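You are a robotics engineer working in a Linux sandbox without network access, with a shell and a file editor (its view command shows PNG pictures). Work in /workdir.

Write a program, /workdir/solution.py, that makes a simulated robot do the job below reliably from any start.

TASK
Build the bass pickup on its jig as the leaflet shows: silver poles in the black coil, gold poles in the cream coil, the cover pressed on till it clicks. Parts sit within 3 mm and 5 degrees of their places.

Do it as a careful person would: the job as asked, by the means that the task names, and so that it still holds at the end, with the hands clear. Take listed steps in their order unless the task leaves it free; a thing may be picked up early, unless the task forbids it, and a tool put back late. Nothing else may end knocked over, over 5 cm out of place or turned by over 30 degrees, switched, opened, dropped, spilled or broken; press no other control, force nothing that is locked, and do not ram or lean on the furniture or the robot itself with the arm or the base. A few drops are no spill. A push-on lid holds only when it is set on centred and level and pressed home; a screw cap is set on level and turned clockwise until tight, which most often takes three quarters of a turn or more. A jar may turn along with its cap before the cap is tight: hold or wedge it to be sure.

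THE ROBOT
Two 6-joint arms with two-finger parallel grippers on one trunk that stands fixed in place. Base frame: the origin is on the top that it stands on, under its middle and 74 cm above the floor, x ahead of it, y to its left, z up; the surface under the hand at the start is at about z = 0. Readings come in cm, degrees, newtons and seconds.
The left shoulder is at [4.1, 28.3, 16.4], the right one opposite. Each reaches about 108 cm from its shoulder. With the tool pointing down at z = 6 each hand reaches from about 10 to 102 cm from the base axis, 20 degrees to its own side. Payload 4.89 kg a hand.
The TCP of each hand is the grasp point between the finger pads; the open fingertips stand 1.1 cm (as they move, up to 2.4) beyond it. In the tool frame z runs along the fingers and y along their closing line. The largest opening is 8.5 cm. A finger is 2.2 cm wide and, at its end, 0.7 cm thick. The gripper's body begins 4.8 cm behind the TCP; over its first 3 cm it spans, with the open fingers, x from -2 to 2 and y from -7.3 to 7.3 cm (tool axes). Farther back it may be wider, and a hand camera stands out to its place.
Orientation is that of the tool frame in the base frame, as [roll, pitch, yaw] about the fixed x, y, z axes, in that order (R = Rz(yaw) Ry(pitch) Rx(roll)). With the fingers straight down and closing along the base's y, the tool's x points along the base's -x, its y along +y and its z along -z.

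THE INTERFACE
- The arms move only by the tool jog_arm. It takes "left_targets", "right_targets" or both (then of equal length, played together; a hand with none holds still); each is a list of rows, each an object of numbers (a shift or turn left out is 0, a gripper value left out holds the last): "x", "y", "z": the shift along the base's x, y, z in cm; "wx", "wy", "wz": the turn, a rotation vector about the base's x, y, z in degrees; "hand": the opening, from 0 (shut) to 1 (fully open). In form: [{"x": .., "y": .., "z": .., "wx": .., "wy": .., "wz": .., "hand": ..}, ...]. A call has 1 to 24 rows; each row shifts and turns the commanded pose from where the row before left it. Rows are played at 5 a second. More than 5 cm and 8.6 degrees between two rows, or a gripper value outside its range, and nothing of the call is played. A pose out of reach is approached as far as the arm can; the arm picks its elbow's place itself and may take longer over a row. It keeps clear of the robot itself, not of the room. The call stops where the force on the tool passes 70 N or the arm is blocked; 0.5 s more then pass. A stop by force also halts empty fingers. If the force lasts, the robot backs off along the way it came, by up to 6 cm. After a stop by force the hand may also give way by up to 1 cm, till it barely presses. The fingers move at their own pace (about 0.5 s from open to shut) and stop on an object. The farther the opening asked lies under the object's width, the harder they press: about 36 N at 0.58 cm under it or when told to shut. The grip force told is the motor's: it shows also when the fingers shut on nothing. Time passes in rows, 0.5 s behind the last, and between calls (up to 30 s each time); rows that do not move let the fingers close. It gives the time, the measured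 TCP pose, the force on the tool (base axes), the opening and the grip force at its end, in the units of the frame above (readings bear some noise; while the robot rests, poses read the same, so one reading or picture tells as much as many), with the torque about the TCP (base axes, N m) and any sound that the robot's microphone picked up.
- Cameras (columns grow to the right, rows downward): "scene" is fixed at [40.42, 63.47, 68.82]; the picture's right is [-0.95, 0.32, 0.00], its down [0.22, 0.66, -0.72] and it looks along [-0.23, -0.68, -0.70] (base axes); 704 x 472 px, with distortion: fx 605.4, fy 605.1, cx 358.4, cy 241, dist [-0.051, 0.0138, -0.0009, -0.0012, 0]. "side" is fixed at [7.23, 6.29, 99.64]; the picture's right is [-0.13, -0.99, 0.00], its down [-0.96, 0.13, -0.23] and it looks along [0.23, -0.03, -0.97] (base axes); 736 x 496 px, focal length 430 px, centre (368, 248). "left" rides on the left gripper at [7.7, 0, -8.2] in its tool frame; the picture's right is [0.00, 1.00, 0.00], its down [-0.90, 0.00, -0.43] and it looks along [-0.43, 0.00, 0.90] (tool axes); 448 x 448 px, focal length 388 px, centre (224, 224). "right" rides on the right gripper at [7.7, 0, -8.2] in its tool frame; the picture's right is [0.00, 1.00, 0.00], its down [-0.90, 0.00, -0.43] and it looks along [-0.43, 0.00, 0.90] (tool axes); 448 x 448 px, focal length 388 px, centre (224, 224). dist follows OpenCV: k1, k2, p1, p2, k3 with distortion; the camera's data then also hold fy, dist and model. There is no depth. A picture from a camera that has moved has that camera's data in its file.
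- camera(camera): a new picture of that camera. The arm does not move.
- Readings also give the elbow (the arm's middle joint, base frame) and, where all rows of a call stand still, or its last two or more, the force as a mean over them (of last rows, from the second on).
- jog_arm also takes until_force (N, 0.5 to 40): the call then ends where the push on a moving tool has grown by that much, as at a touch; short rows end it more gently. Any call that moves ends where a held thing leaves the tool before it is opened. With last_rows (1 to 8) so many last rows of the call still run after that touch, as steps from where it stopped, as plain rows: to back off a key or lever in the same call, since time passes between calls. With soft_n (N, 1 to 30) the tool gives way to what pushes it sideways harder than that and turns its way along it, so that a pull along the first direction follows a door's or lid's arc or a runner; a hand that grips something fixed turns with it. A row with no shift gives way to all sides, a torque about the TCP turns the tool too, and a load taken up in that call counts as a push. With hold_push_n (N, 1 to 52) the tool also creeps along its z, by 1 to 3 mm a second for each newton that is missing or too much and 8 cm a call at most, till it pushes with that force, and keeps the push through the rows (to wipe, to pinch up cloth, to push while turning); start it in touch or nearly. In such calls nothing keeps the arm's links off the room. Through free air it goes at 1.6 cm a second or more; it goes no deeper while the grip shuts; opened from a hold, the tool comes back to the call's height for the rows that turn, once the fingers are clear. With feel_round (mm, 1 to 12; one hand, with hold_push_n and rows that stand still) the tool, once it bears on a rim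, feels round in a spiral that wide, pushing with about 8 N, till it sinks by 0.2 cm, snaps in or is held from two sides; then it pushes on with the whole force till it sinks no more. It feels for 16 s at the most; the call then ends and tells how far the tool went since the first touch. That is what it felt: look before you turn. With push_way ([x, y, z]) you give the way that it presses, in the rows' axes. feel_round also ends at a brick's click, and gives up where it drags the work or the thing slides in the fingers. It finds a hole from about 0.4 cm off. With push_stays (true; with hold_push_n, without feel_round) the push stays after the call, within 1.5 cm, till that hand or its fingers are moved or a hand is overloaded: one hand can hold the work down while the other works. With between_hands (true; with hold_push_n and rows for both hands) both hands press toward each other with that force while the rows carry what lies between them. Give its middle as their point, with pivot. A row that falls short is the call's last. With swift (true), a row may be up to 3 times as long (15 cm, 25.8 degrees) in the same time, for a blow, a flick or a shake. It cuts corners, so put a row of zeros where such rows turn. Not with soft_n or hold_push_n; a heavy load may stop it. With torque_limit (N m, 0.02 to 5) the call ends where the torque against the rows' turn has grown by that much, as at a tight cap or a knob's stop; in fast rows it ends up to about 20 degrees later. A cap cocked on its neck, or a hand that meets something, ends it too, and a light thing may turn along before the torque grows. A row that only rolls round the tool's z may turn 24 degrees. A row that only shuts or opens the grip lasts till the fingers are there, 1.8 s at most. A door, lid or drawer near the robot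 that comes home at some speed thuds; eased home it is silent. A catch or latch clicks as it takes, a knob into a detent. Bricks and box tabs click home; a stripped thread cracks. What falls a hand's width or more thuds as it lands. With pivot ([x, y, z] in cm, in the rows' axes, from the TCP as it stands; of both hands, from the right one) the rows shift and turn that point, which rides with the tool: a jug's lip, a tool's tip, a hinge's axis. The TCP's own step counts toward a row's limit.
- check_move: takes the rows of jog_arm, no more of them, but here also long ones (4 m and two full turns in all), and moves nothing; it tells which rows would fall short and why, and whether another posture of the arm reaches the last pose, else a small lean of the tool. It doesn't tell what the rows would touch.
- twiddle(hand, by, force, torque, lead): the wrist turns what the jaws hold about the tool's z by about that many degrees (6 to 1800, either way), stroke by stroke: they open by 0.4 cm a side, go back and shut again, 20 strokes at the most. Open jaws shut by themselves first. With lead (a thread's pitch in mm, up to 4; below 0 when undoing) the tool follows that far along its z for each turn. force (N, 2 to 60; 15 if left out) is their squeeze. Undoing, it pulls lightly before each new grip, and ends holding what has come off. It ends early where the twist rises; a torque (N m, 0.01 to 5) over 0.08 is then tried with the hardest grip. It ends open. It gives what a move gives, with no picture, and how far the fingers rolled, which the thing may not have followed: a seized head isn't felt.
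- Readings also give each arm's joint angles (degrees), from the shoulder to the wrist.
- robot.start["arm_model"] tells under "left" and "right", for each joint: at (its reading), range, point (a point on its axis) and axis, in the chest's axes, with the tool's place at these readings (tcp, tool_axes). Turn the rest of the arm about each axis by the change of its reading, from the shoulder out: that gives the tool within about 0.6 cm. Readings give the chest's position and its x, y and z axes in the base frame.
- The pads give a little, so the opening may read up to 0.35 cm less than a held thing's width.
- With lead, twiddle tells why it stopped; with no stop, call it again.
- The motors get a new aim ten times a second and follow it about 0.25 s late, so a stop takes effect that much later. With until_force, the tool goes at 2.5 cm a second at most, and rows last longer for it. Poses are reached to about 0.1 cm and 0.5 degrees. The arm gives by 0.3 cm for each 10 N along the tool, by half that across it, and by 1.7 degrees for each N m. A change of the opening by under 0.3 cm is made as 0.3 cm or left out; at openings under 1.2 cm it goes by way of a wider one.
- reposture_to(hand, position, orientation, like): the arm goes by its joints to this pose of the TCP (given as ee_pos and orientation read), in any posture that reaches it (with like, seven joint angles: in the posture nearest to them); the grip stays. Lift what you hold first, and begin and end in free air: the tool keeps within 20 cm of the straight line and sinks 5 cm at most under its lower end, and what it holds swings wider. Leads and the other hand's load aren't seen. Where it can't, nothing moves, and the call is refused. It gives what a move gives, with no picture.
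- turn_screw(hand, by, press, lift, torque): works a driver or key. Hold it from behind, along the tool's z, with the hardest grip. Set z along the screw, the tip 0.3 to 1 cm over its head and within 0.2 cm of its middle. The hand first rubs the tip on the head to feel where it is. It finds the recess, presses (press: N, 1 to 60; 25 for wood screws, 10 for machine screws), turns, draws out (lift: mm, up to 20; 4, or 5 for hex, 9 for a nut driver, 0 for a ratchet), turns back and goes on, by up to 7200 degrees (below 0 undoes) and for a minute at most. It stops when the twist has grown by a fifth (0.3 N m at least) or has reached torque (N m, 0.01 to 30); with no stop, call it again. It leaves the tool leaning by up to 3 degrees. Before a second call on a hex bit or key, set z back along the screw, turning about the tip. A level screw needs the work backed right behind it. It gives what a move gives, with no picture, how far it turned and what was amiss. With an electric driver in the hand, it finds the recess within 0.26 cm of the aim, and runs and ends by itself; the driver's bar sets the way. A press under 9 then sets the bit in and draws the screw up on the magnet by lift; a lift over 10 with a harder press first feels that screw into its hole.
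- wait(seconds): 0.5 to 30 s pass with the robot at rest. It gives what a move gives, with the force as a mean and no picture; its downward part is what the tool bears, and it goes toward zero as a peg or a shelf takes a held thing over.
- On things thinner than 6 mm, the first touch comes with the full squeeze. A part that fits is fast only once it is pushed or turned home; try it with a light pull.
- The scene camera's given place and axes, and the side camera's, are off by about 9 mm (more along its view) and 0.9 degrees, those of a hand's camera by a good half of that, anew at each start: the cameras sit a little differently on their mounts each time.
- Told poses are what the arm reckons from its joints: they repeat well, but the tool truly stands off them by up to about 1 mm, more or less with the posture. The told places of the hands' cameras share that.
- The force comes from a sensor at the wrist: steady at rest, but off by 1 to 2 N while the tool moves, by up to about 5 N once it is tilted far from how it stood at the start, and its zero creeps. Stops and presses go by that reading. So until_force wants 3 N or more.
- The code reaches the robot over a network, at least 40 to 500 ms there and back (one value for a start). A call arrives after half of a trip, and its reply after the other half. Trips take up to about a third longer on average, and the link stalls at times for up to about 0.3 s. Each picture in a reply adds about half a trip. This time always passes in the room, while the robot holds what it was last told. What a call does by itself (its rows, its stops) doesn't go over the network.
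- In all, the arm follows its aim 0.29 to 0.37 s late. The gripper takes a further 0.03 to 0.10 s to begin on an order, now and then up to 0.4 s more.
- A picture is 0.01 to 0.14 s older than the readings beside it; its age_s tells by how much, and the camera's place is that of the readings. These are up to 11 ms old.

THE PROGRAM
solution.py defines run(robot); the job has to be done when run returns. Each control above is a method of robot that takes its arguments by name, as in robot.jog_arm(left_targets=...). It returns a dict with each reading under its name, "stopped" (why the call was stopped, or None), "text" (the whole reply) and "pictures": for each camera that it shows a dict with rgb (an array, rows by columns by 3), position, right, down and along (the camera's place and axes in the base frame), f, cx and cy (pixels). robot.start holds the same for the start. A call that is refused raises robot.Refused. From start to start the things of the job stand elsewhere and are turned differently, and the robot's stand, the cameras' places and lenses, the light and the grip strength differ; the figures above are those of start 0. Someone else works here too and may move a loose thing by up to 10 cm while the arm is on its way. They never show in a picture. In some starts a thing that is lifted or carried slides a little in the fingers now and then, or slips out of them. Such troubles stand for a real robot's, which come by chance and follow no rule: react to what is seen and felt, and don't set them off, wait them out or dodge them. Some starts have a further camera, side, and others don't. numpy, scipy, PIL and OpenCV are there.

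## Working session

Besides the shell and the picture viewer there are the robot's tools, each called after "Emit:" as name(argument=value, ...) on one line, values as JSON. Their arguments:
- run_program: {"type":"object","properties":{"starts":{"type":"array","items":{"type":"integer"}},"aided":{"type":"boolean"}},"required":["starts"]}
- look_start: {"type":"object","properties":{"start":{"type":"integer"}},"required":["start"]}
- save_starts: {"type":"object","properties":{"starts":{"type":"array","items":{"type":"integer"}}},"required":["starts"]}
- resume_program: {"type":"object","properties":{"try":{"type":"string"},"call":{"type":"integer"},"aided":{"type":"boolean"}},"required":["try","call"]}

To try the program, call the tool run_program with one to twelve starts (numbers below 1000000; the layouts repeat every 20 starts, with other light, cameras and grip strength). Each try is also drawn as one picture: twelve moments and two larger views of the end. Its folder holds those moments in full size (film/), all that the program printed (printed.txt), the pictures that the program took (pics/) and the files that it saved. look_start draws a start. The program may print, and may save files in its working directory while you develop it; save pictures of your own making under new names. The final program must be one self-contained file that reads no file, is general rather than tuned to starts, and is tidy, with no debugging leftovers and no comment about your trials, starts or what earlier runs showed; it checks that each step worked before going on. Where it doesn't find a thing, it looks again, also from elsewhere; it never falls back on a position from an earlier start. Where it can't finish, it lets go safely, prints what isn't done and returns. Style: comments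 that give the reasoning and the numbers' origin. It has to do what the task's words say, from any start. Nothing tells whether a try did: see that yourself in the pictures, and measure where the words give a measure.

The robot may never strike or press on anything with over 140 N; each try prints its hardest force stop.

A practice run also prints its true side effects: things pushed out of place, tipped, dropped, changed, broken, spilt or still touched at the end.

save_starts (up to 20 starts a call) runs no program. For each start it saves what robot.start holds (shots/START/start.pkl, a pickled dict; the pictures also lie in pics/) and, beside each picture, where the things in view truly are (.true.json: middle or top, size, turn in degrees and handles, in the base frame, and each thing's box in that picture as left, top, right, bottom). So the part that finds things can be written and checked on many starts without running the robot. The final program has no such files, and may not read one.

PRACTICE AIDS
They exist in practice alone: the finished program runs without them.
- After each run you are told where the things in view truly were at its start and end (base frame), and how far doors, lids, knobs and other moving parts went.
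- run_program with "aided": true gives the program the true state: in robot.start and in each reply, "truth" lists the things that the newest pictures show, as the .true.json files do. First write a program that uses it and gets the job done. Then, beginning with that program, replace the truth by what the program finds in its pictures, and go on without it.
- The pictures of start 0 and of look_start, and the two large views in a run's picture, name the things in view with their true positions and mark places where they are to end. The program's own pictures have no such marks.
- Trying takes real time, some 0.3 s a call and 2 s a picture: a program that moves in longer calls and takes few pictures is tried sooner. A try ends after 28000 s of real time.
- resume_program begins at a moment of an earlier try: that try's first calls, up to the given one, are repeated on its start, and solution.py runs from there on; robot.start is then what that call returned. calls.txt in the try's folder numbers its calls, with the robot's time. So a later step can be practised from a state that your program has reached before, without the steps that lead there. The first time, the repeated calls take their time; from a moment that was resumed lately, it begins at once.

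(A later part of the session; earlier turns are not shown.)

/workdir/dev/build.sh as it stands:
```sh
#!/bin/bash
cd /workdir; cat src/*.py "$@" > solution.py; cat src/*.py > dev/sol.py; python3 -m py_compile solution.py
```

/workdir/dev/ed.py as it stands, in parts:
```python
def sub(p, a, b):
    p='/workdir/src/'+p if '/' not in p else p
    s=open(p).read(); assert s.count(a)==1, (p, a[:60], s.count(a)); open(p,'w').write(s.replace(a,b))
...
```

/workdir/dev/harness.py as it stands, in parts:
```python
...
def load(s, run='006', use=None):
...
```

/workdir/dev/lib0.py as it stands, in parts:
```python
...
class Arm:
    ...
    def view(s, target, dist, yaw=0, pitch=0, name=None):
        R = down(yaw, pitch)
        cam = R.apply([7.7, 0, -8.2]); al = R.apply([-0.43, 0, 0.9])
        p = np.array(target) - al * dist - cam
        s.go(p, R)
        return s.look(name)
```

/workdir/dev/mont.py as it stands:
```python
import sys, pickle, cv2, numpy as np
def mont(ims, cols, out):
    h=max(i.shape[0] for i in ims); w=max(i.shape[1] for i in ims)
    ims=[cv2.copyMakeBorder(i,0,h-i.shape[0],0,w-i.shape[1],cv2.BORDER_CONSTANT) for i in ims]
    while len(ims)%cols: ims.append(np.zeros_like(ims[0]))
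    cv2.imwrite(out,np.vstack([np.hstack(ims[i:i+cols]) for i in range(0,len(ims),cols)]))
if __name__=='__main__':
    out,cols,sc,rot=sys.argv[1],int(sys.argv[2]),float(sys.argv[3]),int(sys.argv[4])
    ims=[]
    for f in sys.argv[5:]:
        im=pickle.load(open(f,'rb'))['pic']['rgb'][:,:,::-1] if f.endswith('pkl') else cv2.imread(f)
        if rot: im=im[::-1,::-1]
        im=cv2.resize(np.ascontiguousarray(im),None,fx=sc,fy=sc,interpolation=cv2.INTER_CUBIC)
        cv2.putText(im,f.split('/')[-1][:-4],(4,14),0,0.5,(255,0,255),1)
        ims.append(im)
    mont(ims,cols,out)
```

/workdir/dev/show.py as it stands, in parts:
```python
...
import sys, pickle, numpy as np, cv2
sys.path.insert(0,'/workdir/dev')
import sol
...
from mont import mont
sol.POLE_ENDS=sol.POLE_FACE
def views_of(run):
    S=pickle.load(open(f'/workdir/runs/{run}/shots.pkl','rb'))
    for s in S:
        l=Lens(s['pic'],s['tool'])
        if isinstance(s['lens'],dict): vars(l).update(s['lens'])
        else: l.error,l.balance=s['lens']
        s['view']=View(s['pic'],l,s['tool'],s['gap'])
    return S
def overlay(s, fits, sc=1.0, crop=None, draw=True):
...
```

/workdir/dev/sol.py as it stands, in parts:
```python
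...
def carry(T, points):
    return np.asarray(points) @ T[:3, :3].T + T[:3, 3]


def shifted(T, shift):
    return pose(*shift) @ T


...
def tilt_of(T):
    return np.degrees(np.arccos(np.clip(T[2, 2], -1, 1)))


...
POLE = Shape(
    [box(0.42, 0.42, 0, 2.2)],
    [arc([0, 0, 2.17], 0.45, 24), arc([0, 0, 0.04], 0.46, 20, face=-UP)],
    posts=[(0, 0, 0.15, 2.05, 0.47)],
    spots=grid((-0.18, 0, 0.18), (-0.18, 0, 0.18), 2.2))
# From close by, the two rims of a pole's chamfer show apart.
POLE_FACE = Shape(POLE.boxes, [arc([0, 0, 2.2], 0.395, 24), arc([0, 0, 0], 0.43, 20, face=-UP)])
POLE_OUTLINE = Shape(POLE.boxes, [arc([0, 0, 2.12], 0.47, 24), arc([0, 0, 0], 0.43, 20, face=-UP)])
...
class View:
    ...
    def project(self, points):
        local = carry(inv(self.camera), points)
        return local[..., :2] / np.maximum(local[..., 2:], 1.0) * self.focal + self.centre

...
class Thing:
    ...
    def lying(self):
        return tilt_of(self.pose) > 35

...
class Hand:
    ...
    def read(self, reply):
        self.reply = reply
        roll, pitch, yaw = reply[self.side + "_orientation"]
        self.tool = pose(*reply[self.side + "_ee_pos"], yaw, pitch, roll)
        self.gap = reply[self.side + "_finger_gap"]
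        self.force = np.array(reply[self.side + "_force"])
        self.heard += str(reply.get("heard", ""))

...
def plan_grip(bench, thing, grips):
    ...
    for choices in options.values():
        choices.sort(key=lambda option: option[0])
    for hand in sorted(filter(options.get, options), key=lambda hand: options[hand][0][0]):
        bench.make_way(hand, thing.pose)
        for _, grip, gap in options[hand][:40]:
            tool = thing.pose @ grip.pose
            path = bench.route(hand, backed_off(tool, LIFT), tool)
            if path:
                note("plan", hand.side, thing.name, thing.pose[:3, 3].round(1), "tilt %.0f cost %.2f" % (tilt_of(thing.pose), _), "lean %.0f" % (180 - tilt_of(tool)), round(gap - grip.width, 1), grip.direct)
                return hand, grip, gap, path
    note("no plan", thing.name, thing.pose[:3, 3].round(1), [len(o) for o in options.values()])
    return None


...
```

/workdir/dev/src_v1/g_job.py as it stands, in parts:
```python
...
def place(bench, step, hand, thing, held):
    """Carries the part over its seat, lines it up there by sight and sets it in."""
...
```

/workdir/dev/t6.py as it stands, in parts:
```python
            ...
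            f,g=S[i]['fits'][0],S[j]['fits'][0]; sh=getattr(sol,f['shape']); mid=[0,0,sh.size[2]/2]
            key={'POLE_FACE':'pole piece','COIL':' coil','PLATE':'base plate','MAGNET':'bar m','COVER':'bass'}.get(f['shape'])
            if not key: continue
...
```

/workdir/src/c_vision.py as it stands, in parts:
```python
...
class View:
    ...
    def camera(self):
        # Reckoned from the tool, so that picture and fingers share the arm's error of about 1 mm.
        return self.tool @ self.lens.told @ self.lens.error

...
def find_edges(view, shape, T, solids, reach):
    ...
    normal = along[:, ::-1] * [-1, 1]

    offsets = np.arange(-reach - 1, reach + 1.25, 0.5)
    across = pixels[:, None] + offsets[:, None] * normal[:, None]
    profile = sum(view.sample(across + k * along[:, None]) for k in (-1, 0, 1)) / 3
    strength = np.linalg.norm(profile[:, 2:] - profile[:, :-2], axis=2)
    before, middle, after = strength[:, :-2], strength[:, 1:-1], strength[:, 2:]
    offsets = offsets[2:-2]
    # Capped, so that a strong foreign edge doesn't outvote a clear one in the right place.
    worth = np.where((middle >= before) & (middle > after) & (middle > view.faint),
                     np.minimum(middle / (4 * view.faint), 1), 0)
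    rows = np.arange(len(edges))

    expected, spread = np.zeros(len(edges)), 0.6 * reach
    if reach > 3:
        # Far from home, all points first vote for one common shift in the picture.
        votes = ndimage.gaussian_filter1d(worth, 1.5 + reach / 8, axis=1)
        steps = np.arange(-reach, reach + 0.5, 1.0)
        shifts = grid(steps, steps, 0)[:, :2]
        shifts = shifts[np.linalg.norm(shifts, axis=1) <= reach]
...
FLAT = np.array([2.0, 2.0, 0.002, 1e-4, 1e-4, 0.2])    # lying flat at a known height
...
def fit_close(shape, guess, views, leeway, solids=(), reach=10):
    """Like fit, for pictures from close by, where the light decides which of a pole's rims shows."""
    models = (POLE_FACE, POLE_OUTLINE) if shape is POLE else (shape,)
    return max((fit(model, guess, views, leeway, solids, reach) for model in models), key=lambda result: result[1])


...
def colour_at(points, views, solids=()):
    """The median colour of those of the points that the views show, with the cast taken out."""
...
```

```bash
cd /workdir/runs; sed -n 55,130p 013_start18/notes.txt | cut -c1-420; sed -n 155,172p 013_start18/notes.txt | cut -c1-300
```

```text
#42 plan right silver pole [27.8 -0.1  0. ] tilt 0 cost -0.60 lean 0 1.2 True
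#43 close silver pole silver pole 1.0 [-0.04 -0.03 -0.00 | 0.0 -0.0 0.0] [0.96 0.95 0.97]
#44 close silver pole silver pole 1.0 [0.03 0.00 0.00 | -0.0 0.0 0.0] [0.83 0.78 0.74]
#44 gap 0.92 0.95
#44 SETBACK the silver pole slipped out
#47 askew silver pole 1.0 [16.5  8.4  0.2] 85
#47 stock [('cover', [28.9, -10.0, 0.0], 0), ('gold pole', [26.9, 7.9, 0.0], 0), ('silver pole', [16.5, 8.4, 0.2], 85)]
#47 no plan silver pole [16.5  8.4  0.2] [0, 0]
#47 plan right silver pole [ 29.6 -20.6   0. ] tilt 0 cost -0.72 lean 0 1.2 True
#48 close silver pole silver pole 0.97 [0.00 0.01 0.00 | 0.0 0.0 -0.0] [0.87 0.85 0.85]
#49 close silver pole silver pole 1.0 [0.06 -0.02 0.00 | -0.0 0.0 0.0] [0.83 0.78 0.76]
#49 gap 0.92 0.95
#50 held 0.96 [-0.00 0.00 0.00 | -0.3 0.0 -0.0]
#50 jig 0.97 [-0.07 0.01 -0.04 | 0.0 -0.0 -0.4]
#50 base 0.87 [0.01 0.01 0.00 | 0.0 -0.0 0.4]
#50 error [0.02 -0.01 2.64 | -0.3 0.1 0.2]
#50 set -0.04 let go 0.45 [-1.7 -1.2  8.9]
#51 jig 0.94 [-0.02 0.00 -0.01 | 0.0 -0.0 -0.1]
#51 base 0.88 [0.03 0.00 -0.00 | 0.0 -0.0 -0.2]
#51 seated? silver pole silver pole 1.0 [0.   0.   0.02] [-0.00 -0.00 0.02 | 0.0 -0.0 0.0]
#51 ===== silver pole
#51 plan right silver pole [ 7.9 -1.1  0. ] tilt 0 cost -0.07 lean 34 1.2 True
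#52 close silver pole silver pole 1.0 [-0.07 -0.04 0.00 | -0.0 0.0 -0.0] [1.82 1.94 2.15]
#53 close silver pole silver pole 0.62 [0.14 0.01 0.00 | -0.0 -0.0 0.0] [1.68 1.76 1.97]
#53 gap 0.96 0.95
#54 held 0.5 [0.00 0.03 -0.00 | -0.0 0.0 0.0]
#54 slid 1.0 [-0.00 0.02 0.23 | -0.0 -3.7 -0.0]
#54 jig 0.83 [0.02 -0.03 -0.01 | -0.0 -0.0 -0.0]
#54 base 0.74 [-0.03 0.02 -0.00 | 0.0 -0.0 0.2]
#54 error [-0.03 0.06 2.82 | 0.1 -3.9 -0.3]
#55 held 1.0 [-0.00 -0.00 0.00 | -0.0 -0.0 -0.0]
#55 jig 0.8 [-0.02 -0.01 0.00 | -0.0 -0.0 0.0]
#55 base 0.79 [0.02 -0.01 -0.00 | 0.0 -0.0 -0.0]
#55 error [-0.01 -0.02 2.65 | 0.1 0.1 0.1]
#55 set -0.05 let go 1.35 [-1.5 -0.1 10.1]
#56 jig 0.95 [-0.00 0.02 0.02 | -0.0 0.0 0.0]
#56 base 0.85 [-0.12 -0.01 -0.00 | 0.0 -0.0 -0.1]
#56 seated? silver pole silver pole 1.0 [0.   0.   0.03] [0.00 0.00 0.03 | -0.0 0.0 -0.0]
#56 ===== silver pole
#56 plan right silver pole [ 35.8 -22.8   0. ] tilt 0 cost -0.73 lean 0 1.2 True
#57 close silver pole silver pole 0.97 [0.04 0.10 0.00 | -0.0 0.0 -0.0] [0.95 0.93 0.93]
#58 close silver pole silver pole 0.93 [-0.00 0.01 0.00 | -0.0 0.0 -0.0] [0.78 0.74 0.72]
#58 gap 0.96 0.95
#59 held 1.0 [-0.00 0.00 0.00 | -0.0 0.0 0.0]
#59 jig 0.94 [0.01 -0.00 -0.00 | 0.0 0.0 0.1]
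#59 base 0.75 [0.01 -0.02 0.00 | -0.0 -0.0 -0.1]
#59 error [-0.03 -0.02 2.66 | -0.1 -0.2 0.2]
#59 set -0.04 let go 0.45 [-1.1 -1.7  8.5]
#60 jig 0.96 [-0.00 0.05 0.00 | 0.0 -0.0 0.0]
#60 base 0.75 [-0.00 -0.01 -0.00 | -0.0 0.0 -0.0]
#60 seated? silver pole silver pole 1.0 [0.01 0.   0.01] [-0.00 -0.01 0.01 | 0.0 -0.0 0.0]
#60 ===== silver pole
#60 plan left silver pole [13.  31.2  0. ] tilt 0 cost -0.57 lean 34 1.2 True
#61 close silver pole silver pole 0.29 [-0.11 0.19 -0.00 | -0.0 -0.0 0.0] [1.44 1.32 1.13]
#61 SETBACK the silver pole isn't where it was
#64 askew silver pole 0.96 [10.8 17.4 -0. ] 2
#64 askew silver pole 0.94 [10.8 17.4 -0.1] 2
#64 askew silver pole 0.92 [10.8 17.4 -0. ] 2
#64 askew silver pole 0.89 [10.8 17.4 -0. ] 2
#64 askew silver pole 0.89 [10.8 17.4 -0.1] 2
#64 askew silver pole 0.87 [10.8 17.4 -0. ] 2
#64 askew silver pole 0.87 [10.8 17.4 -0. ] 2
#64 askew silver pole 0.87 [10.8 17.5  0.1] 2
#64 askew silver pole 0.84 [10.7 17.8 -0.2] 13
#64 askew silver pole 0.84 [10.7 17.4 -0. ] 5
#64 askew silver pole 0.82 [10.6 16.7 -0.2] 21
#64 askew silver pole 0.8 [10.8 17.8 -0.2] 11
#64 askew silver pole 0.77 [10.8 17.5  0. ] 6
#64 askew silver pole 0.75 [10.8 17.9 -0.1] 16
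#64 stock []
#64 no plan silver pole [16.5  8.4  0.2] [0, 0]
#64 no plan silver pole [16.5  8.4  0.2] [0, 0]
#64 plan left gold pole [11.  17.5  0. ] tilt 0 cost -0.70 lean 0 1.2 True
#65 close gold pole gold pole 0.97 [0.06 0.00 -0.00 | 0.0 -0.0 0.0] [1.16 0.83 0.15]
#65 plan right gold pole [  9.7 -10.5   0. ] tilt 0 cost -0.66 lean 0 1.2 True
#66 close gold pole gold pole 0.97 [-0.08 -0.10 0.00 | -0.0 0.0 -0.0] [1.26 0.95 0.2 ]
#82 askew silver pole 0.51 [ -5.5 -12.5   0.5] 79
#82 askew silver pole 0.37 [-5.7  0.9  2.6] 23
#82 stock [('gold pole', [-4.6, -12.3, 0.0], 0), ('gold pole', [-3.7, -12.4, 0.0], 0)]
#82 plan right gold pole [ -3.7 -12.4   0. ] tilt 0 cost -0.56 lean 0 1.2 True
#83 close gold pole silver pole 0.69 [-0.21 0.55 -0.00 | -0.0 -0.0 -0.0] [0.79 0.68 0.5 ]
#84 close silver pole silver pole 0.62 [-0.14 0.18 -0.00 | -0.0 -0.0 -0.0] [0.68 0.58 0.42]
#84 gap 0.92 0.95
#85 held 0.37 [0.00 0.03 0.00 | 0.1 0.0 0.0]
#85 slid 0.9 [-0.58 0.04 0.12 | -0.3 0.4 0.1]
#85 jig 0.79 [0.01 -0.02 -0.02 | 0.0 0.0 -0.0]
#85 base 0.71 [0.00 0.00 0.00 | 0.0 0.0 -0.0]
#85 error [-0.61 -0.03 2.71 | -0.5 0.2 -0.2]
#86 held 0.9 [0.00 -0.01 0.00 | -0.3 -0.0 0.0]
#86 jig 0.78 [0.03 0.02 0.01 | 0.0 0.0 -0.0]
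#86 base 0.78 [-0.03 -0.01 0.00 | 0.0 0.0 0.0]
#86 error [0.02 -0.07 2.60 | -0.4 -0.2 -0.2]
#86 set -0.06 let go 0.57 [-1.5 -1.5  8.7]
#87 jig 0.97 [-0.02 -0.02 -0.01 | 0.0 0.0 0.0]
```

```bash
cd /workdir; cat > dev/lying.py <<'E'
# usage: lying.py run from to : truth of poles not upright
import sys,pickle,numpy as np
S=pickle.load(open(f'/workdir/runs/{sys.argv[1]}/shots.pkl','rb'))
for i in range(int(sys.argv[2]),int(sys.argv[3])):
    ts=[t for t in S[i]['truth'] or [] if 'pole piece' in t['name'] and not (1.05<t['centre'][2]<1.15 or 3.6<t['centre'][2]<3.8)]
    print(i,S[i]['side'],[{k:v for k,v in t.items() if k not in('size',)} for t in ts])
E
python3 dev/lying.py 013_start11 68 78; python3 dev/lying.py 013_start13 52 58;  python3 dev/lying.py 013_start18 44 52
```

```text
68 left []
69 left [{'name': 'gold pole piece', 'centre': [10.7, 7.3, 0.5], 'yaw': -146.0, 'tilt': 90, 'foot_top_z': [-0.1, 1.1]}]
70 left [{'name': 'gold pole piece', 'centre': [10.7, 7.3, 0.5], 'yaw': -146.0, 'tilt': 90, 'foot_top_z': [-0.1, 1.1]}]
71 left [{'name': 'gold pole piece', 'centre': [10.7, 7.3, 0.5], 'yaw': -146.0, 'tilt': 90, 'foot_top_z': [-0.1, 1.1]}]
72 left [{'name': 'gold pole piece', 'centre': [10.7, 7.3, 0.5], 'yaw': -146.0, 'tilt': 90, 'foot_top_z': [-0.1, 1.1]}]
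73 left [{'name': 'gold pole piece', 'centre': [13.0, -1.8, 0.5], 'yaw': 34.0, 'tilt': 90, 'foot_top_z': [-0.1, 1.0]}]
74 right [{'name': 'gold pole piece', 'centre': [13.0, -1.8, 0.5], 'yaw': 34.0, 'tilt': 90, 'foot_top_z': [-0.1, 1.0]}]
75 right [{'name': 'gold pole piece', 'centre': [13.0, -1.8, 0.5], 'yaw': 34.0, 'tilt': 90, 'foot_top_z': [-0.1, 1.0]}]
76 right [{'name': 'gold pole piece', 'centre': [13.0, -1.8, 0.5], 'yaw': 34.0, 'tilt': 90, 'foot_top_z': [-0.1, 1.0]}]
77 right [{'name': 'gold pole piece', 'centre': [13.0, -1.8, 0.5], 'yaw': 34.0, 'tilt': 90, 'foot_top_z': [-0.1, 1.0]}]
52 right []
53 right [{'name': 'silver pole piece', 'centre': [40.4, -8.1, 0.5], 'yaw': 46.0, 'tilt': 90, 'foot_top_z': [-0.1, 1.0]}]
54 right [{'name': 'silver pole piece', 'centre': [40.4, -8.1, 0.5], 'yaw': 46.0, 'tilt': 90, 'foot_top_z': [-0.1, 1.0]}]
55 right [{'name': 'silver pole piece', 'centre': [40.4, -8.1, 0.5], 'yaw': 46.0, 'tilt': 90, 'foot_top_z': [-0.1, 1.0]}]
56 left [{'name': 'silver pole piece', 'centre': [40.4, -8.1, 0.5], 'yaw': 46.0, 'tilt': 90, 'foot_top_z': [-0.1, 1.0]}]
57 right [{'name': 'silver pole piece', 'centre': [40.4, -8.1, 0.5], 'yaw': 46.0, 'tilt': 90, 'foot_top_z': [-0.1, 1.0]}]
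44 right []
45 right [{'name': 'silver pole piece', 'centre': [27.3, -1.3, 0.5], 'yaw': 58.0, 'tilt': 90, 'foot_top_z': [-0.2, 1.2]}]
46 right [{'name': 'silver pole piece', 'centre': [27.3, -1.3, 0.5], 'yaw': 58.0, 'tilt': 90, 'foot_top_z': [-0.2, 1.2]}]
47 right [{'name': 'silver pole piece', 'centre': [27.3, -1.3, 0.5], 'yaw': 58.0, 'tilt': 90, 'foot_top_z': [-0.2, 1.2]}]
48 right [{'name': 'silver pole piece', 'centre': [27.3, -1.3, 0.5], 'yaw': 58.0, 'tilt': 90, 'foot_top_z': [-0.2, 1.2]}]
49 right [{'name': 'silver pole piece', 'centre': [27.3, -1.3, 0.5], 'yaw': 58.0, 'tilt': 90, 'foot_top_z': [-0.2, 1.2]}]
50 right [{'name': 'silver pole piece', 'centre': [27.3, -1.3, 0.5], 'yaw': 58.0, 'tilt': 90, 'foot_top_z': [-0.2, 1.2]}, {'name': 'silver pole piece', 'centre': [18.6, 0.2, 6.3], 'yaw': -130.0, 'tilt': 2, 'foot_top_z': [5.2, 7.5]}]
51 right [{'name': 'silver pole piece', 'centre': [27.3, -1.3, 0.5], 'yaw': 58.0, 'tilt': 90, 'foot_top_z': [-0.2, 1.2]}]
```

```bash
cd /workdir; python3 dev/show.py 013_start11 view/a.png 3 1.0 69n 70n 71n 72 73 74n && python3 dev/show.py 013_start13 view/b.png 3 1.0 53n 54n 55n && python3 dev/show.py 013_start18 view/c.png 3 1.0 45n 46n 47n && python3 - <<'E'
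import cv2,numpy as np
cv2.imwrite('/workdir/view/b.png',np.vstack([cv2.imread('/workdir/view/b.png'),cv2.imread('/workdir/view/c.png')]))
E
```

```text
(no output)
```

View /workdir/view/a.png

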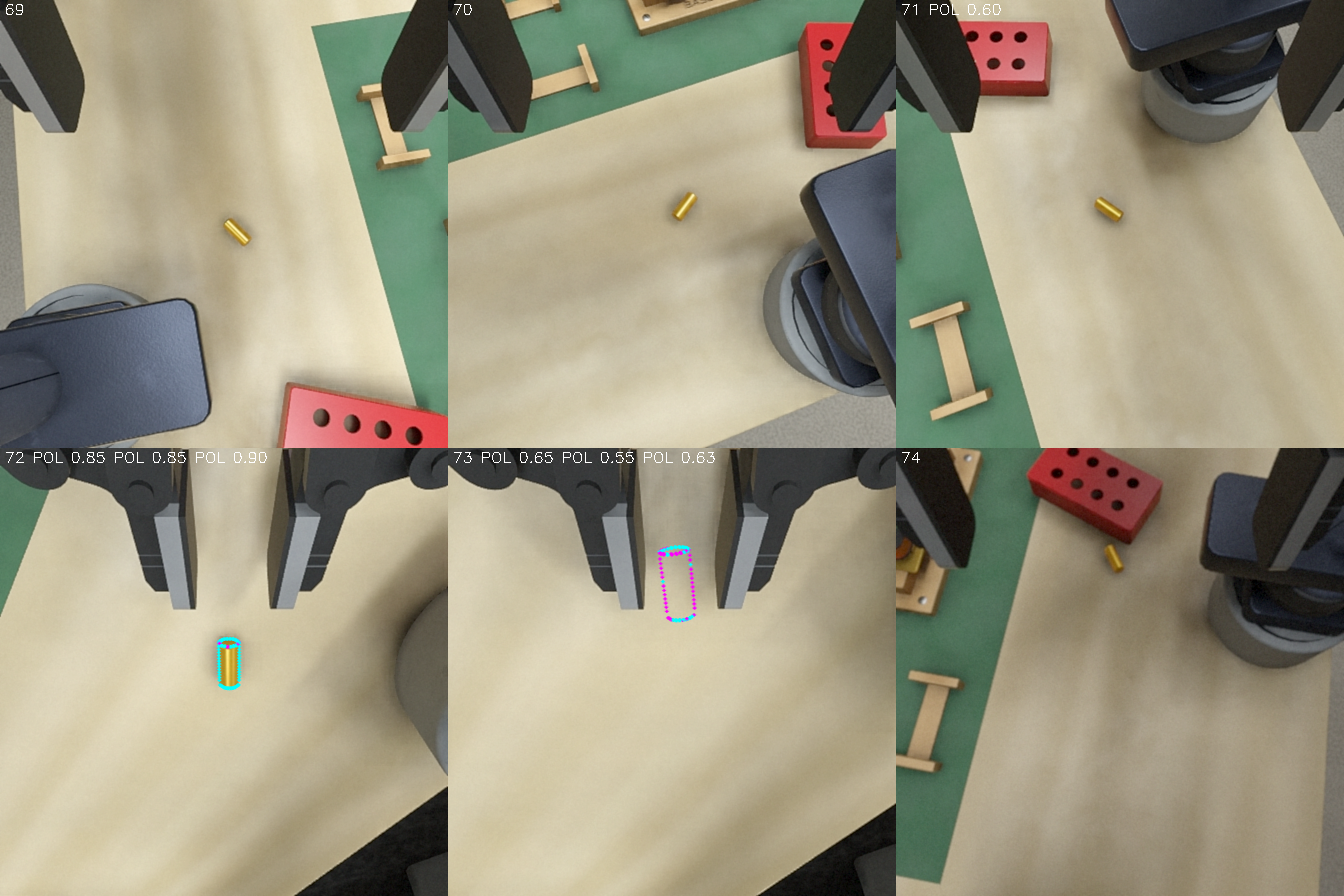

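View /workdir/view/b.png

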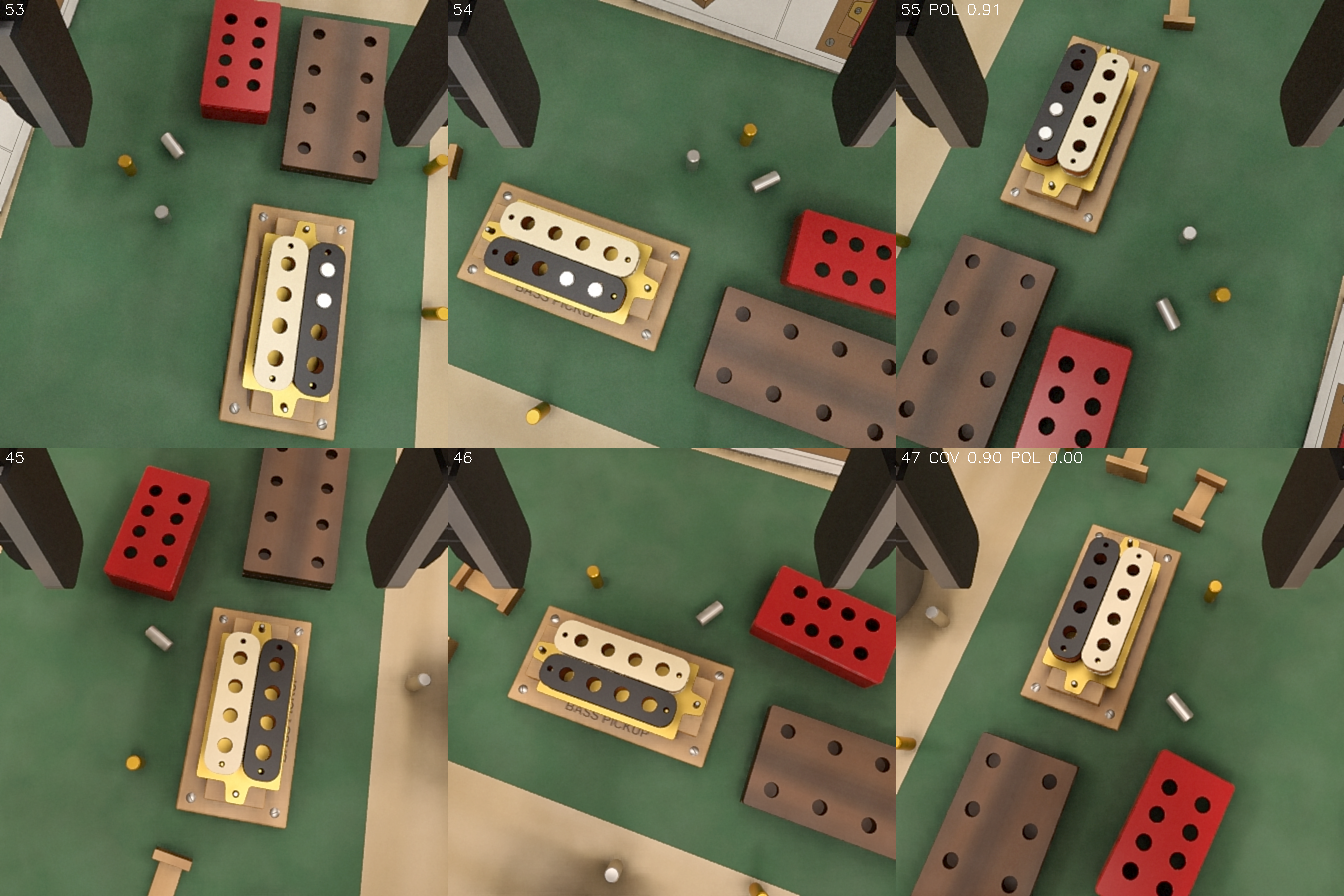

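```bash
cd /workdir; cat > dev/slides.py <<'E'
# true in-hand pose at the first picture over the seat against the guess
import sys,glob,os,pickle; sys.path.insert(0,'/workdir/dev')
import numpy as np
from sol import *
import sol
np.set_printoptions(precision=2, suppress=True, linewidth=200)
names={'POLE_FACE':'pole piece','POLE':'pole piece','POLE_ENDS':'pole piece','MAGNET':'bar magnet','COIL':'coil','PLATE':'base plate','COVER':'bass cover'}
mid={'pole piece':1.1,'bar magnet':.3,'coil':.65,'base plate':.75,'bass cover':1.1}
Q={}
for p in sorted(glob.glob('/workdir/runs/01[0-9]_*/shots.pkl')):
    run=p.split('/')[-2]; S=pickle.load(open(p,'rb')); L=open(p.replace('shots.pkl','notes.txt')).read().split('\n')
    for k,(a,b) in enumerate(zip(L,L[1:])):
        if ' gap ' in a and ' held ' in b:
            j=int(b.split()[0][1:]); f=S[j]['fits'][0]; n=names[f['shape']]
            ts=[t for t in S[j]['truth'] or [] if n in t['name']]
            if not ts: continue
            c=carry(f['guess'],[0,0,mid[n]])
            t=min(ts,key=lambda t:np.linalg.norm(np.array(t['centre'])-c))
            d=np.array(t['centre'])-c
            q=float(b.split()[2]); Q.setdefault(n,[]).append(q)
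            if abs(d).max()>.25 or t.get('tilt',0)>3 or 'slid' in L[k+2] or (n=='pole piece' and q<.7 and run>'013'): print(run,j,n,d,t.get('tilt'),'lean %.0f'%(180-tilt_of(S[j]['tool'])),b.split(' ',1)[1],'|',L[k+2] if 'slid' in L[k+2] else '')
for n,q in Q.items(): print(n,len(q),np.percentile(q,[0,2,10,50]))
E
python3 dev/slides.py; grep -c "slipped" runs/01*/printed.txt | grep -v ":0"; ls -d runs/01* | wc -l
```

```text
runs/012_start3/printed.txt:2
runs/013_start0/printed.txt:1
runs/013_start11/printed.txt:1
runs/013_start13/printed.txt:1
runs/013_start18/printed.txt:1
33Traceback (most recent call last):
  File "/workdir/dev/slides.py", line 20, in <module>
    q=float(b.split()[2]); Q.setdefault(n,[]).append(q)
ValueError: could not convert string to float: 'stopped'
```

```bash
cd /workdir; sed -i "s/if ' gap ' in a and ' held ' in b:/if a.split()[1:2]==['gap'] and b.split()[1:2]==['held']:/" dev/slides.py; python3 dev/slides.py; grep -l "left the tool" runs/*/moves.txt runs/*/calls.txt 2>/dev/null
```

```text
012_start10 22 base plate [-0.04  0.13 -0.44] 10 lean 1 held 0.59 [-0.24 0.14 0.00 | -0.2 -1.5 -0.7] [0.86 0.64 0.19] | #22 slid 0.92 [0.13 0.07 -0.45 | 0.1 -10.2 -0.2]
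012_start10 54 pole piece [-0.03 -0.02 -0.01] 1 lean 0 held 0.97 [-0.11 -0.02 0.00 | 0.0 0.0 -0.0] [1.02 1.03 1.1 ] | #54 slid 0.97 [-0.00 -0.03 -0.16 | 0.1 0.7 -0.0]
012_start10 70 pole piece [-0.05 -0.04  0.01] 1 lean 1 held 0.93 [-0.12 -0.07 0.00 | 0.0 0.0 -0.0] [1.07 0.77 0.15] | #70 slid 0.93 [-0.00 -0.09 -0.21 | -0.1 1.1 0.0]
012_start13 83 pole piece [0.06 0.06 0.06] 1 lean 1 held 0.59 [-0.12 0.06 0.00 | 0.0 0.0 -0.0] [0.99 1.03 1.09] | #83 slid 0.84 [-0.00 0.03 0.07 | -0.3 -0.5 0.0]
012_start16 30 bar magnet [-0.09  0.1   0.02] 0 lean 0 held 0.7 [-0.14 -0.00 -0.00 | 0.0 0.5 0.1] [0.24 0.24 0.26] | #30 slid 0.81 [0.01 -0.02 -0.25 | 0.0 -1.5 0.2]
012_start17 57 pole piece [-0.01 -0.03  0.04] 1 lean 24 held 0.57 [0.17 0.09 0.00 | -0.0 0.0 0.0] [0.14 0.13 0.11] | #57 slid 0.89 [-0.00 0.08 0.57 | -0.4 0.8 -0.0]
012_start17 61 pole piece [-0.02  0.05  0.03] 1 lean 1 held 1.0 [0.17 0.11 0.00 | -0.0 0.0 -0.0] [1.28 1.   0.26] | #61 slid 1.0 [0.00 0.10 0.21 | -0.5 -0.3 -0.0]
012_start17 65 pole piece [0.03 0.02 0.06] 0 lean 0 held 1.0 [0.10 0.10 0.00 | -0.0 0.0 -0.0] [1.   0.75 0.16] | #65 slid 1.0 [0.00 0.09 0.13 | -0.4 -0.2 0.0]
012_start18 49 pole piece [-0.04 -0.04  0.04] 2 lean 34 held 1.0 [-0.14 -0.05 0.00 | 0.0 -0.0 0.0] [1.3  1.33 1.38] | #49 slid 1.0 [-0.00 -0.04 0.15 | 0.1 -3.6 -0.0]
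012_start18 75 pole piece [0.04 0.05 0.06] 0 lean 0 held 0.93 [-0.10 -0.09 0.00 | 0.0 0.0 0.0] [1.09 1.11 1.14] | #75 slid 0.88 [-0.10 -0.09 0.00 | 0.0 0.0 0.0]
012_start19 40 coil [ 0.02 -0.12  0.04] 0 lean 0 held 0.9 [0.12 -0.08 -0.00 | -0.0 0.3 0.1] [0.91 0.83 0.68] | #40 slid 0.92 [0.21 -0.07 -0.11 | 0.0 -0.2 0.1]
012_start9 53 pole piece [0.05 0.01 0.07] 1 lean 0 held 0.97 [0.11 0.05 0.00 | -0.0 0.0 -0.0] [1.13 1.15 1.18] | #53 slid 1.0 [0.00 0.03 0.13 | -0.3 0.0 0.0]
012_start9 70 pole piece [0.06 0.03 0.01] 1 lean 0 held 0.97 [0.11 0.06 0.00 | -0.0 0.0 -0.0] [1.33 1.02 0.24] | #70 slid 0.93 [0.00 0.05 0.14 | -0.4 -0.3 -0.0]
013_start1 69 pole piece [-0.02 -0.04  0.03] 0 lean 12 held 0.72 [0.00 -0.03 0.00 | -0.0 0.0 -0.0] | #69 slid 0.89 [-0.32 -0.05 0.09 | -0.5 7.0 0.0]
013_start11 79 pole piece [-0.    0.02 -0.01] 1 lean 12 held 0.66 [-0.00 -0.03 -0.00 | -0.1 0.0 -0.0] | 
013_start18 54 pole piece [ 0.02 -0.07  0.06] 1 lean 34 held 0.5 [0.00 0.03 -0.00 | -0.0 0.0 0.0] | #54 slid 1.0 [-0.00 0.02 0.23 | -0.0 -3.7 -0.0]
013_start18 85 pole piece [ 0.08 -0.47  0.06] 3 lean 0 held 0.37 [0.00 0.03 0.00 | 0.1 0.0 0.0] | #85 slid 0.9 [-0.58 0.04 0.12 | -0.3 0.4 0.1]
013_start5 75 pole piece [ 0.18 -0.01  0.03] 7 lean 34 held 0.75 [-0.01 -0.04 0.00 | 0.1 -0.0 0.0] | 
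013_start9 69 pole piece [ 0.05 -0.06  0.02] 0 lean 24 held 0.82 [0.01 -0.02 0.00 | -0.2 0.0 0.0] | #69 slid 1.0 [0.73 0.00 -1.24 | -0.0 -8.1 -0.0]
base plate 22 [0.59 0.68 0.81 0.89]
bar magnet 22 [0.66 0.68 0.7  0.81]
coil 42 [0.71 0.73 0.77 0.85]
pole piece 160 [0.37 0.6  0.85 0.96]
bass cover 15 [0.62 0.64 0.7  0.78]
runs/011_start0/moves.txt
runs/011_start3/moves.txt
runs/011_start7/moves.txt
runs/012_start3/moves.txt
runs/013_start0/moves.txt
runs/013_start11/moves.txt
runs/013_start13/moves.txt
runs/013_start18/moves.txt
```

```bash
cd /workdir; cat > dev/snug.py <<'E'
import sys; sys.path.insert(0,'/workdir/dev')
from show import *
ims=[]
for a in sys.argv[1:]:
    run,i=a.split(':'); s=views_of(run)[int(i)]; f=s['fits'][0]
    crop=[*s['view'].project(carry(f['T'],[0,0,1.1])),70]
    ims+= [overlay(s,[],0.75,crop,False),overlay(s,[f],0.75,crop)]
mont(ims,4,'/workdir/view/a.png')
E
python3 dev/snug.py 013_start1:69 013_start11:79 013_start9:69 013_start18:54 013_start5:75 013_start11:73
```

```text
(no output)
```

View /workdir/view/a.png

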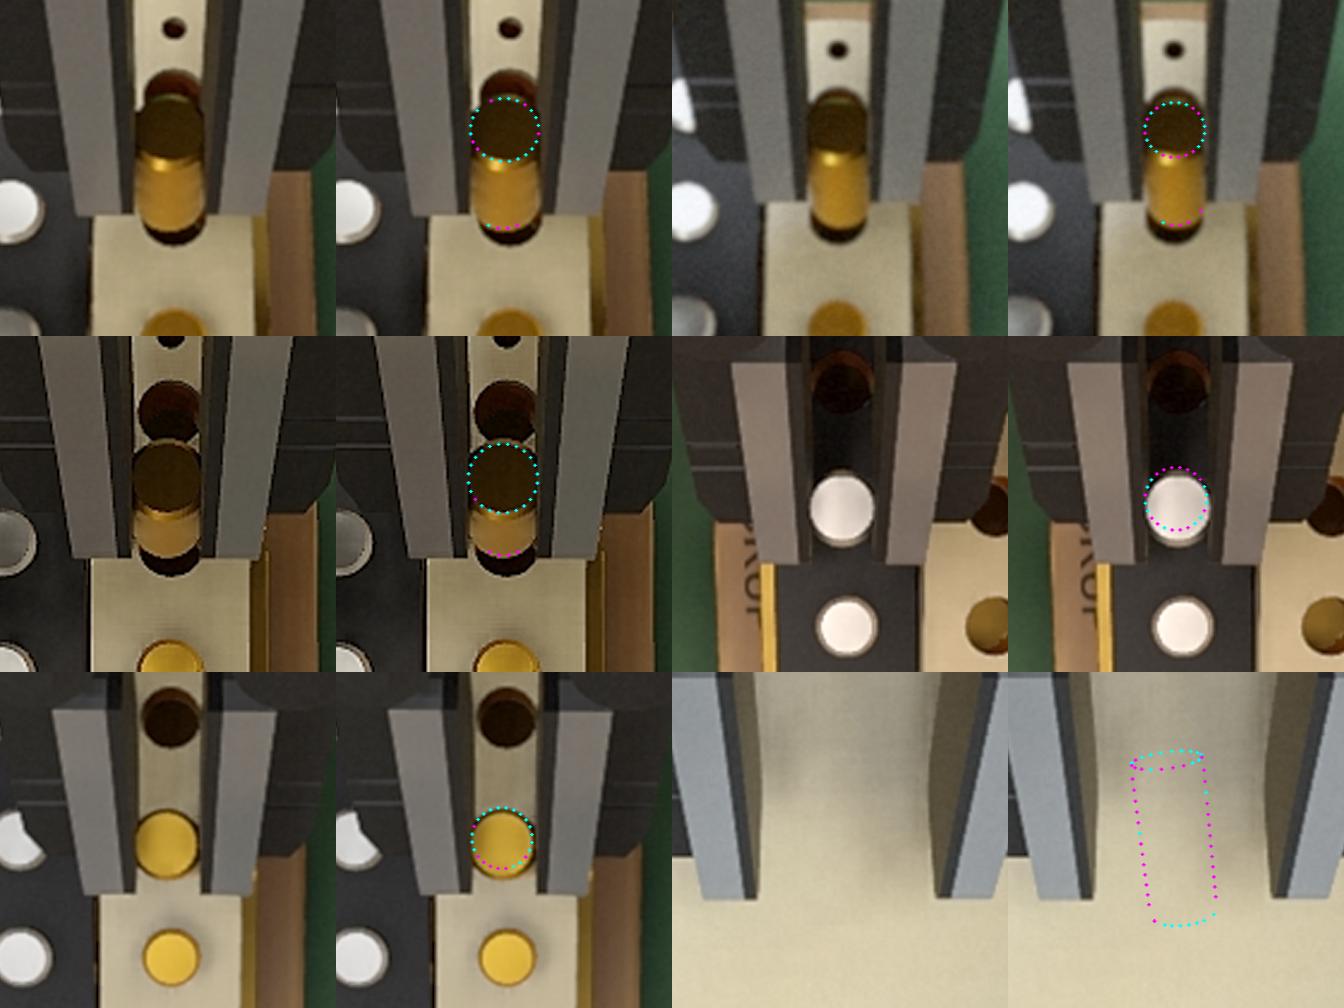

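```bash
cd /workdir; cat dev/ed.py; cp -r src dev/src_v2; python3 - <<'E'
import sys; sys.path.insert(0,'dev')
from ed import *
sub('c_vision.py','''    # Capped, so that a strong foreign edge doesn't outvote a clear one in the right place.
    worth = np.where((middle >= before) & (middle > after) & (middle > view.faint),
                     np.minimum(middle / (4 * view.faint), 1), 0)
''','''    # An edge stands out from the slope of mere shading. Its worth is capped, so that a strong
    # foreign edge doesn't outvote a clear one in the right place.
    peak = (middle >= before) & (middle > after) & (middle > strength.min(1, keepdims=True) + view.faint)
    worth = peak * np.minimum(middle / (4 * view.faint), 1)
''')
E
bash dev/build.sh dev/debug.py
cat > dev/t9.py <<'E'
# close views of upright poles: true guess, guess 0.9 off, and guess on an empty place
from t4 import *
def jobs(run):
    S=views_of(run); out=[]; rng=np.random.default_rng(1)
    for l in open(f'/workdir/runs/{run}/notes.txt'):
        w=l.split()
        if w[1]=='close' and w[3]=='pole':
            j=int(w[0][1:]); s=S[j]; f=s['fits'][0]; v=s['view']; g=f['guess']
            if tilt_of(g)>3: continue
            ts=[np.array(t['centre']) for t in s['truth'] if 'pole piece' in t['name']]
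            c=min(ts,key=lambda t:np.linalg.norm(t[:2]-g[:2,3]),default=np.full(3,99.))
            real=np.linalg.norm(c[:2]-g[:2,3])<1.2
            a=rng.uniform(0,6.28); d=np.array([np.cos(a),np.sin(a),0])
            cam=v.camera[:3,3]-g[:3,3]; cam[2]=0; cam=cam/np.linalg.norm(cam)
            for kind,G in ('true' if real else 'ghost',g),('off' if real else 'ghost',shifted(g,.9*d)),('empty',shifted(g,3.5*(v.tool[:3,0]*[1,1,0]))):
                T,q=max((fit_close(POLE,G,[v],FLAT,f['solids'],r) for r in (10,24)),key=lambda r:r[1])
                col=colour_at(carry(T,POLE.spots),[v])
                out.append((kind,q,np.linalg.norm(c[:2]-T[:2,3]),np.log(col[0]/col[2]),run,j))
    return out
if __name__=='__main__':
    runs=sorted(p.split('/')[-2] for p in glob.glob('/workdir/runs/'+sys.argv[1]+'/shots.pkl'))
    with mp.Pool(2) as P: R=sum(P.map(jobs,runs),[])
    for kind in 'true','off','ghost','empty':
        for hit in True,False:
            r=sorted((x for x in R if x[0]==kind and (x[2]<.25)==hit),key=lambda x:x[1]*(1 if hit else -1))
            print(kind,hit,len(r),[(round(x[1],2),x[4][4:],x[5]) for x in r[:8]])
E
cd dev; time python3 t9.py '013*'
```

```text
def sub(p, a, b):
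    p='/workdir/src/'+p if '/' not in p else p
    s=open(p).read(); assert s.count(a)==1, (p, a[:60], s.count(a)); open(p,'w').write(s.replace(a,b))
def cut(p, a, b, new):
    """replace from marker a up to (not including) marker b"""
    p='/workdir/src/'+p
    s=open(p).read(); i=s.index(a); j=s.index(b,i) if b else len(s); open(p,'w').write(s[:i]+new+s[j:])
true True 179 [(0.0, 'start5', 70), (np.float64(0.58), 'start18', 53), (np.float64(0.77), 'start12', 64), (np.float64(0.77), 'start9', 43), (np.float64(0.79), 'start4', 43), (np.float64(0.8), 'start12', 43), (np.float64(0.81), 'start5', 57), (np.float64(0.83), 'start13', 51)]
true False 0 []
off True 106 [(np.float64(0.67), 'start1', 47), (np.float64(0.67), 'start18', 68), (np.float64(0.67), 'start5', 77), (np.float64(0.69), 'start18', 57), (np.float64(0.7), 'start12', 60), (np.float64(0.7), 'start1', 67), (np.float64(0.72), 'start1', 63), (np.float64(0.72), 'start18', 48)]
off False 73 [(np.float64(0.75), 'start5', 53), (np.float64(0.71), 'start11', 78), (np.float64(0.69), 'start12', 72), (np.float64(0.63), 'start18', 88), (np.float64(0.62), 'start13', 43), (np.float64(0.62), 'start7', 71), (np.float64(0.62), 'start11', 56), (np.float64(0.61), 'start4', 55)]
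ghost True 0 []
ghost False 14 [(np.float64(0.62), 'start11', 115), (np.float64(0.55), 'start11', 115), (np.float64(0.3), 'start11', 140), (np.float64(0.29), 'start11', 101), (0.0, 'start11', 101), (0.0, 'start11', 126), (0.0, 'start11', 126), (0.0, 'start11', 140)]
empty True 0 []
empty False 186 [(np.float64(0.96), 'start13', 48), (np.float64(0.88), 'start13', 47), (np.float64(0.7), 'start11', 115), (np.float64(0.67), 'start18', 53), (np.float64(0.64), 'start2', 60), (np.float64(0.58), 'start16', 64), (np.float64(0.58), 'start5', 53), (np.float64(0.57), 'start11', 126)]
real	0m19.291s
user	0m32.149s
sys	0m2.124s
```

```bash
cd /workdir; python3 dev/show.py 013_start5 view/a.png 2 1.0 70 53:60 && python3 dev/show.py 013_start11 view/b.png 3 1.0 115 101 126 && python3 dev/show.py 013_start18 view/c.png 3 1.0 53:60 61 83 && python3 - <<'E'
import cv2,numpy as np
a,b,c=[cv2.imread(f'/workdir/view/{n}.png') for n in 'abc']
a=np.hstack([a,np.zeros((448,448,3),np.uint8)])
cv2.imwrite('/workdir/view/a.png',np.vstack([a,b,c]))
E
sed -n 140,150p runs/013_start5/notes.txt | cut -c1-250
```

```text
#68 ===== gold pole
#68 plan left gold pole [ 7.9 -5.2  0. ] tilt 0 cost -0.49 lean 12 1.2 True
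#69 close gold pole gold pole 0.89 [0.14 0.14 -0.00 | -0.0 0.0 -0.0] [0.78 0.52 0.07]
#70 close gold pole None 0.0 [-0.00 0.00 0.00 | -0.0 -0.0 0.0] [0.09 0.1  0.14]
#70 SETBACK the gold pole isn't where it was
#72 askew gold pole 0.89 [ 8. -5.  0.] 3
#72 stock [('gold pole', [8.0, -5.1, 0.0], 0), ('gold pole', [9.0, -4.9, 0.0], 0), ('gold pole', [8.0, -5.0, 0.0], 3)]
#72 plan right gold pole [ 8. -5.  0.] tilt 3 cost -0.20 lean 34 1.2 True
#73 close gold pole gold pole 1.0 [0.01 -0.00 0.02 | 0.2 -2.0 0.0] [1.88 1.62 0.55]
#74 close gold pole gold pole 1.0 [0.04 0.01 -0.12 | 0.2 -3.5 -0.0] [1.88 1.76 0.74]
#74 gap 0.95 0.95
```

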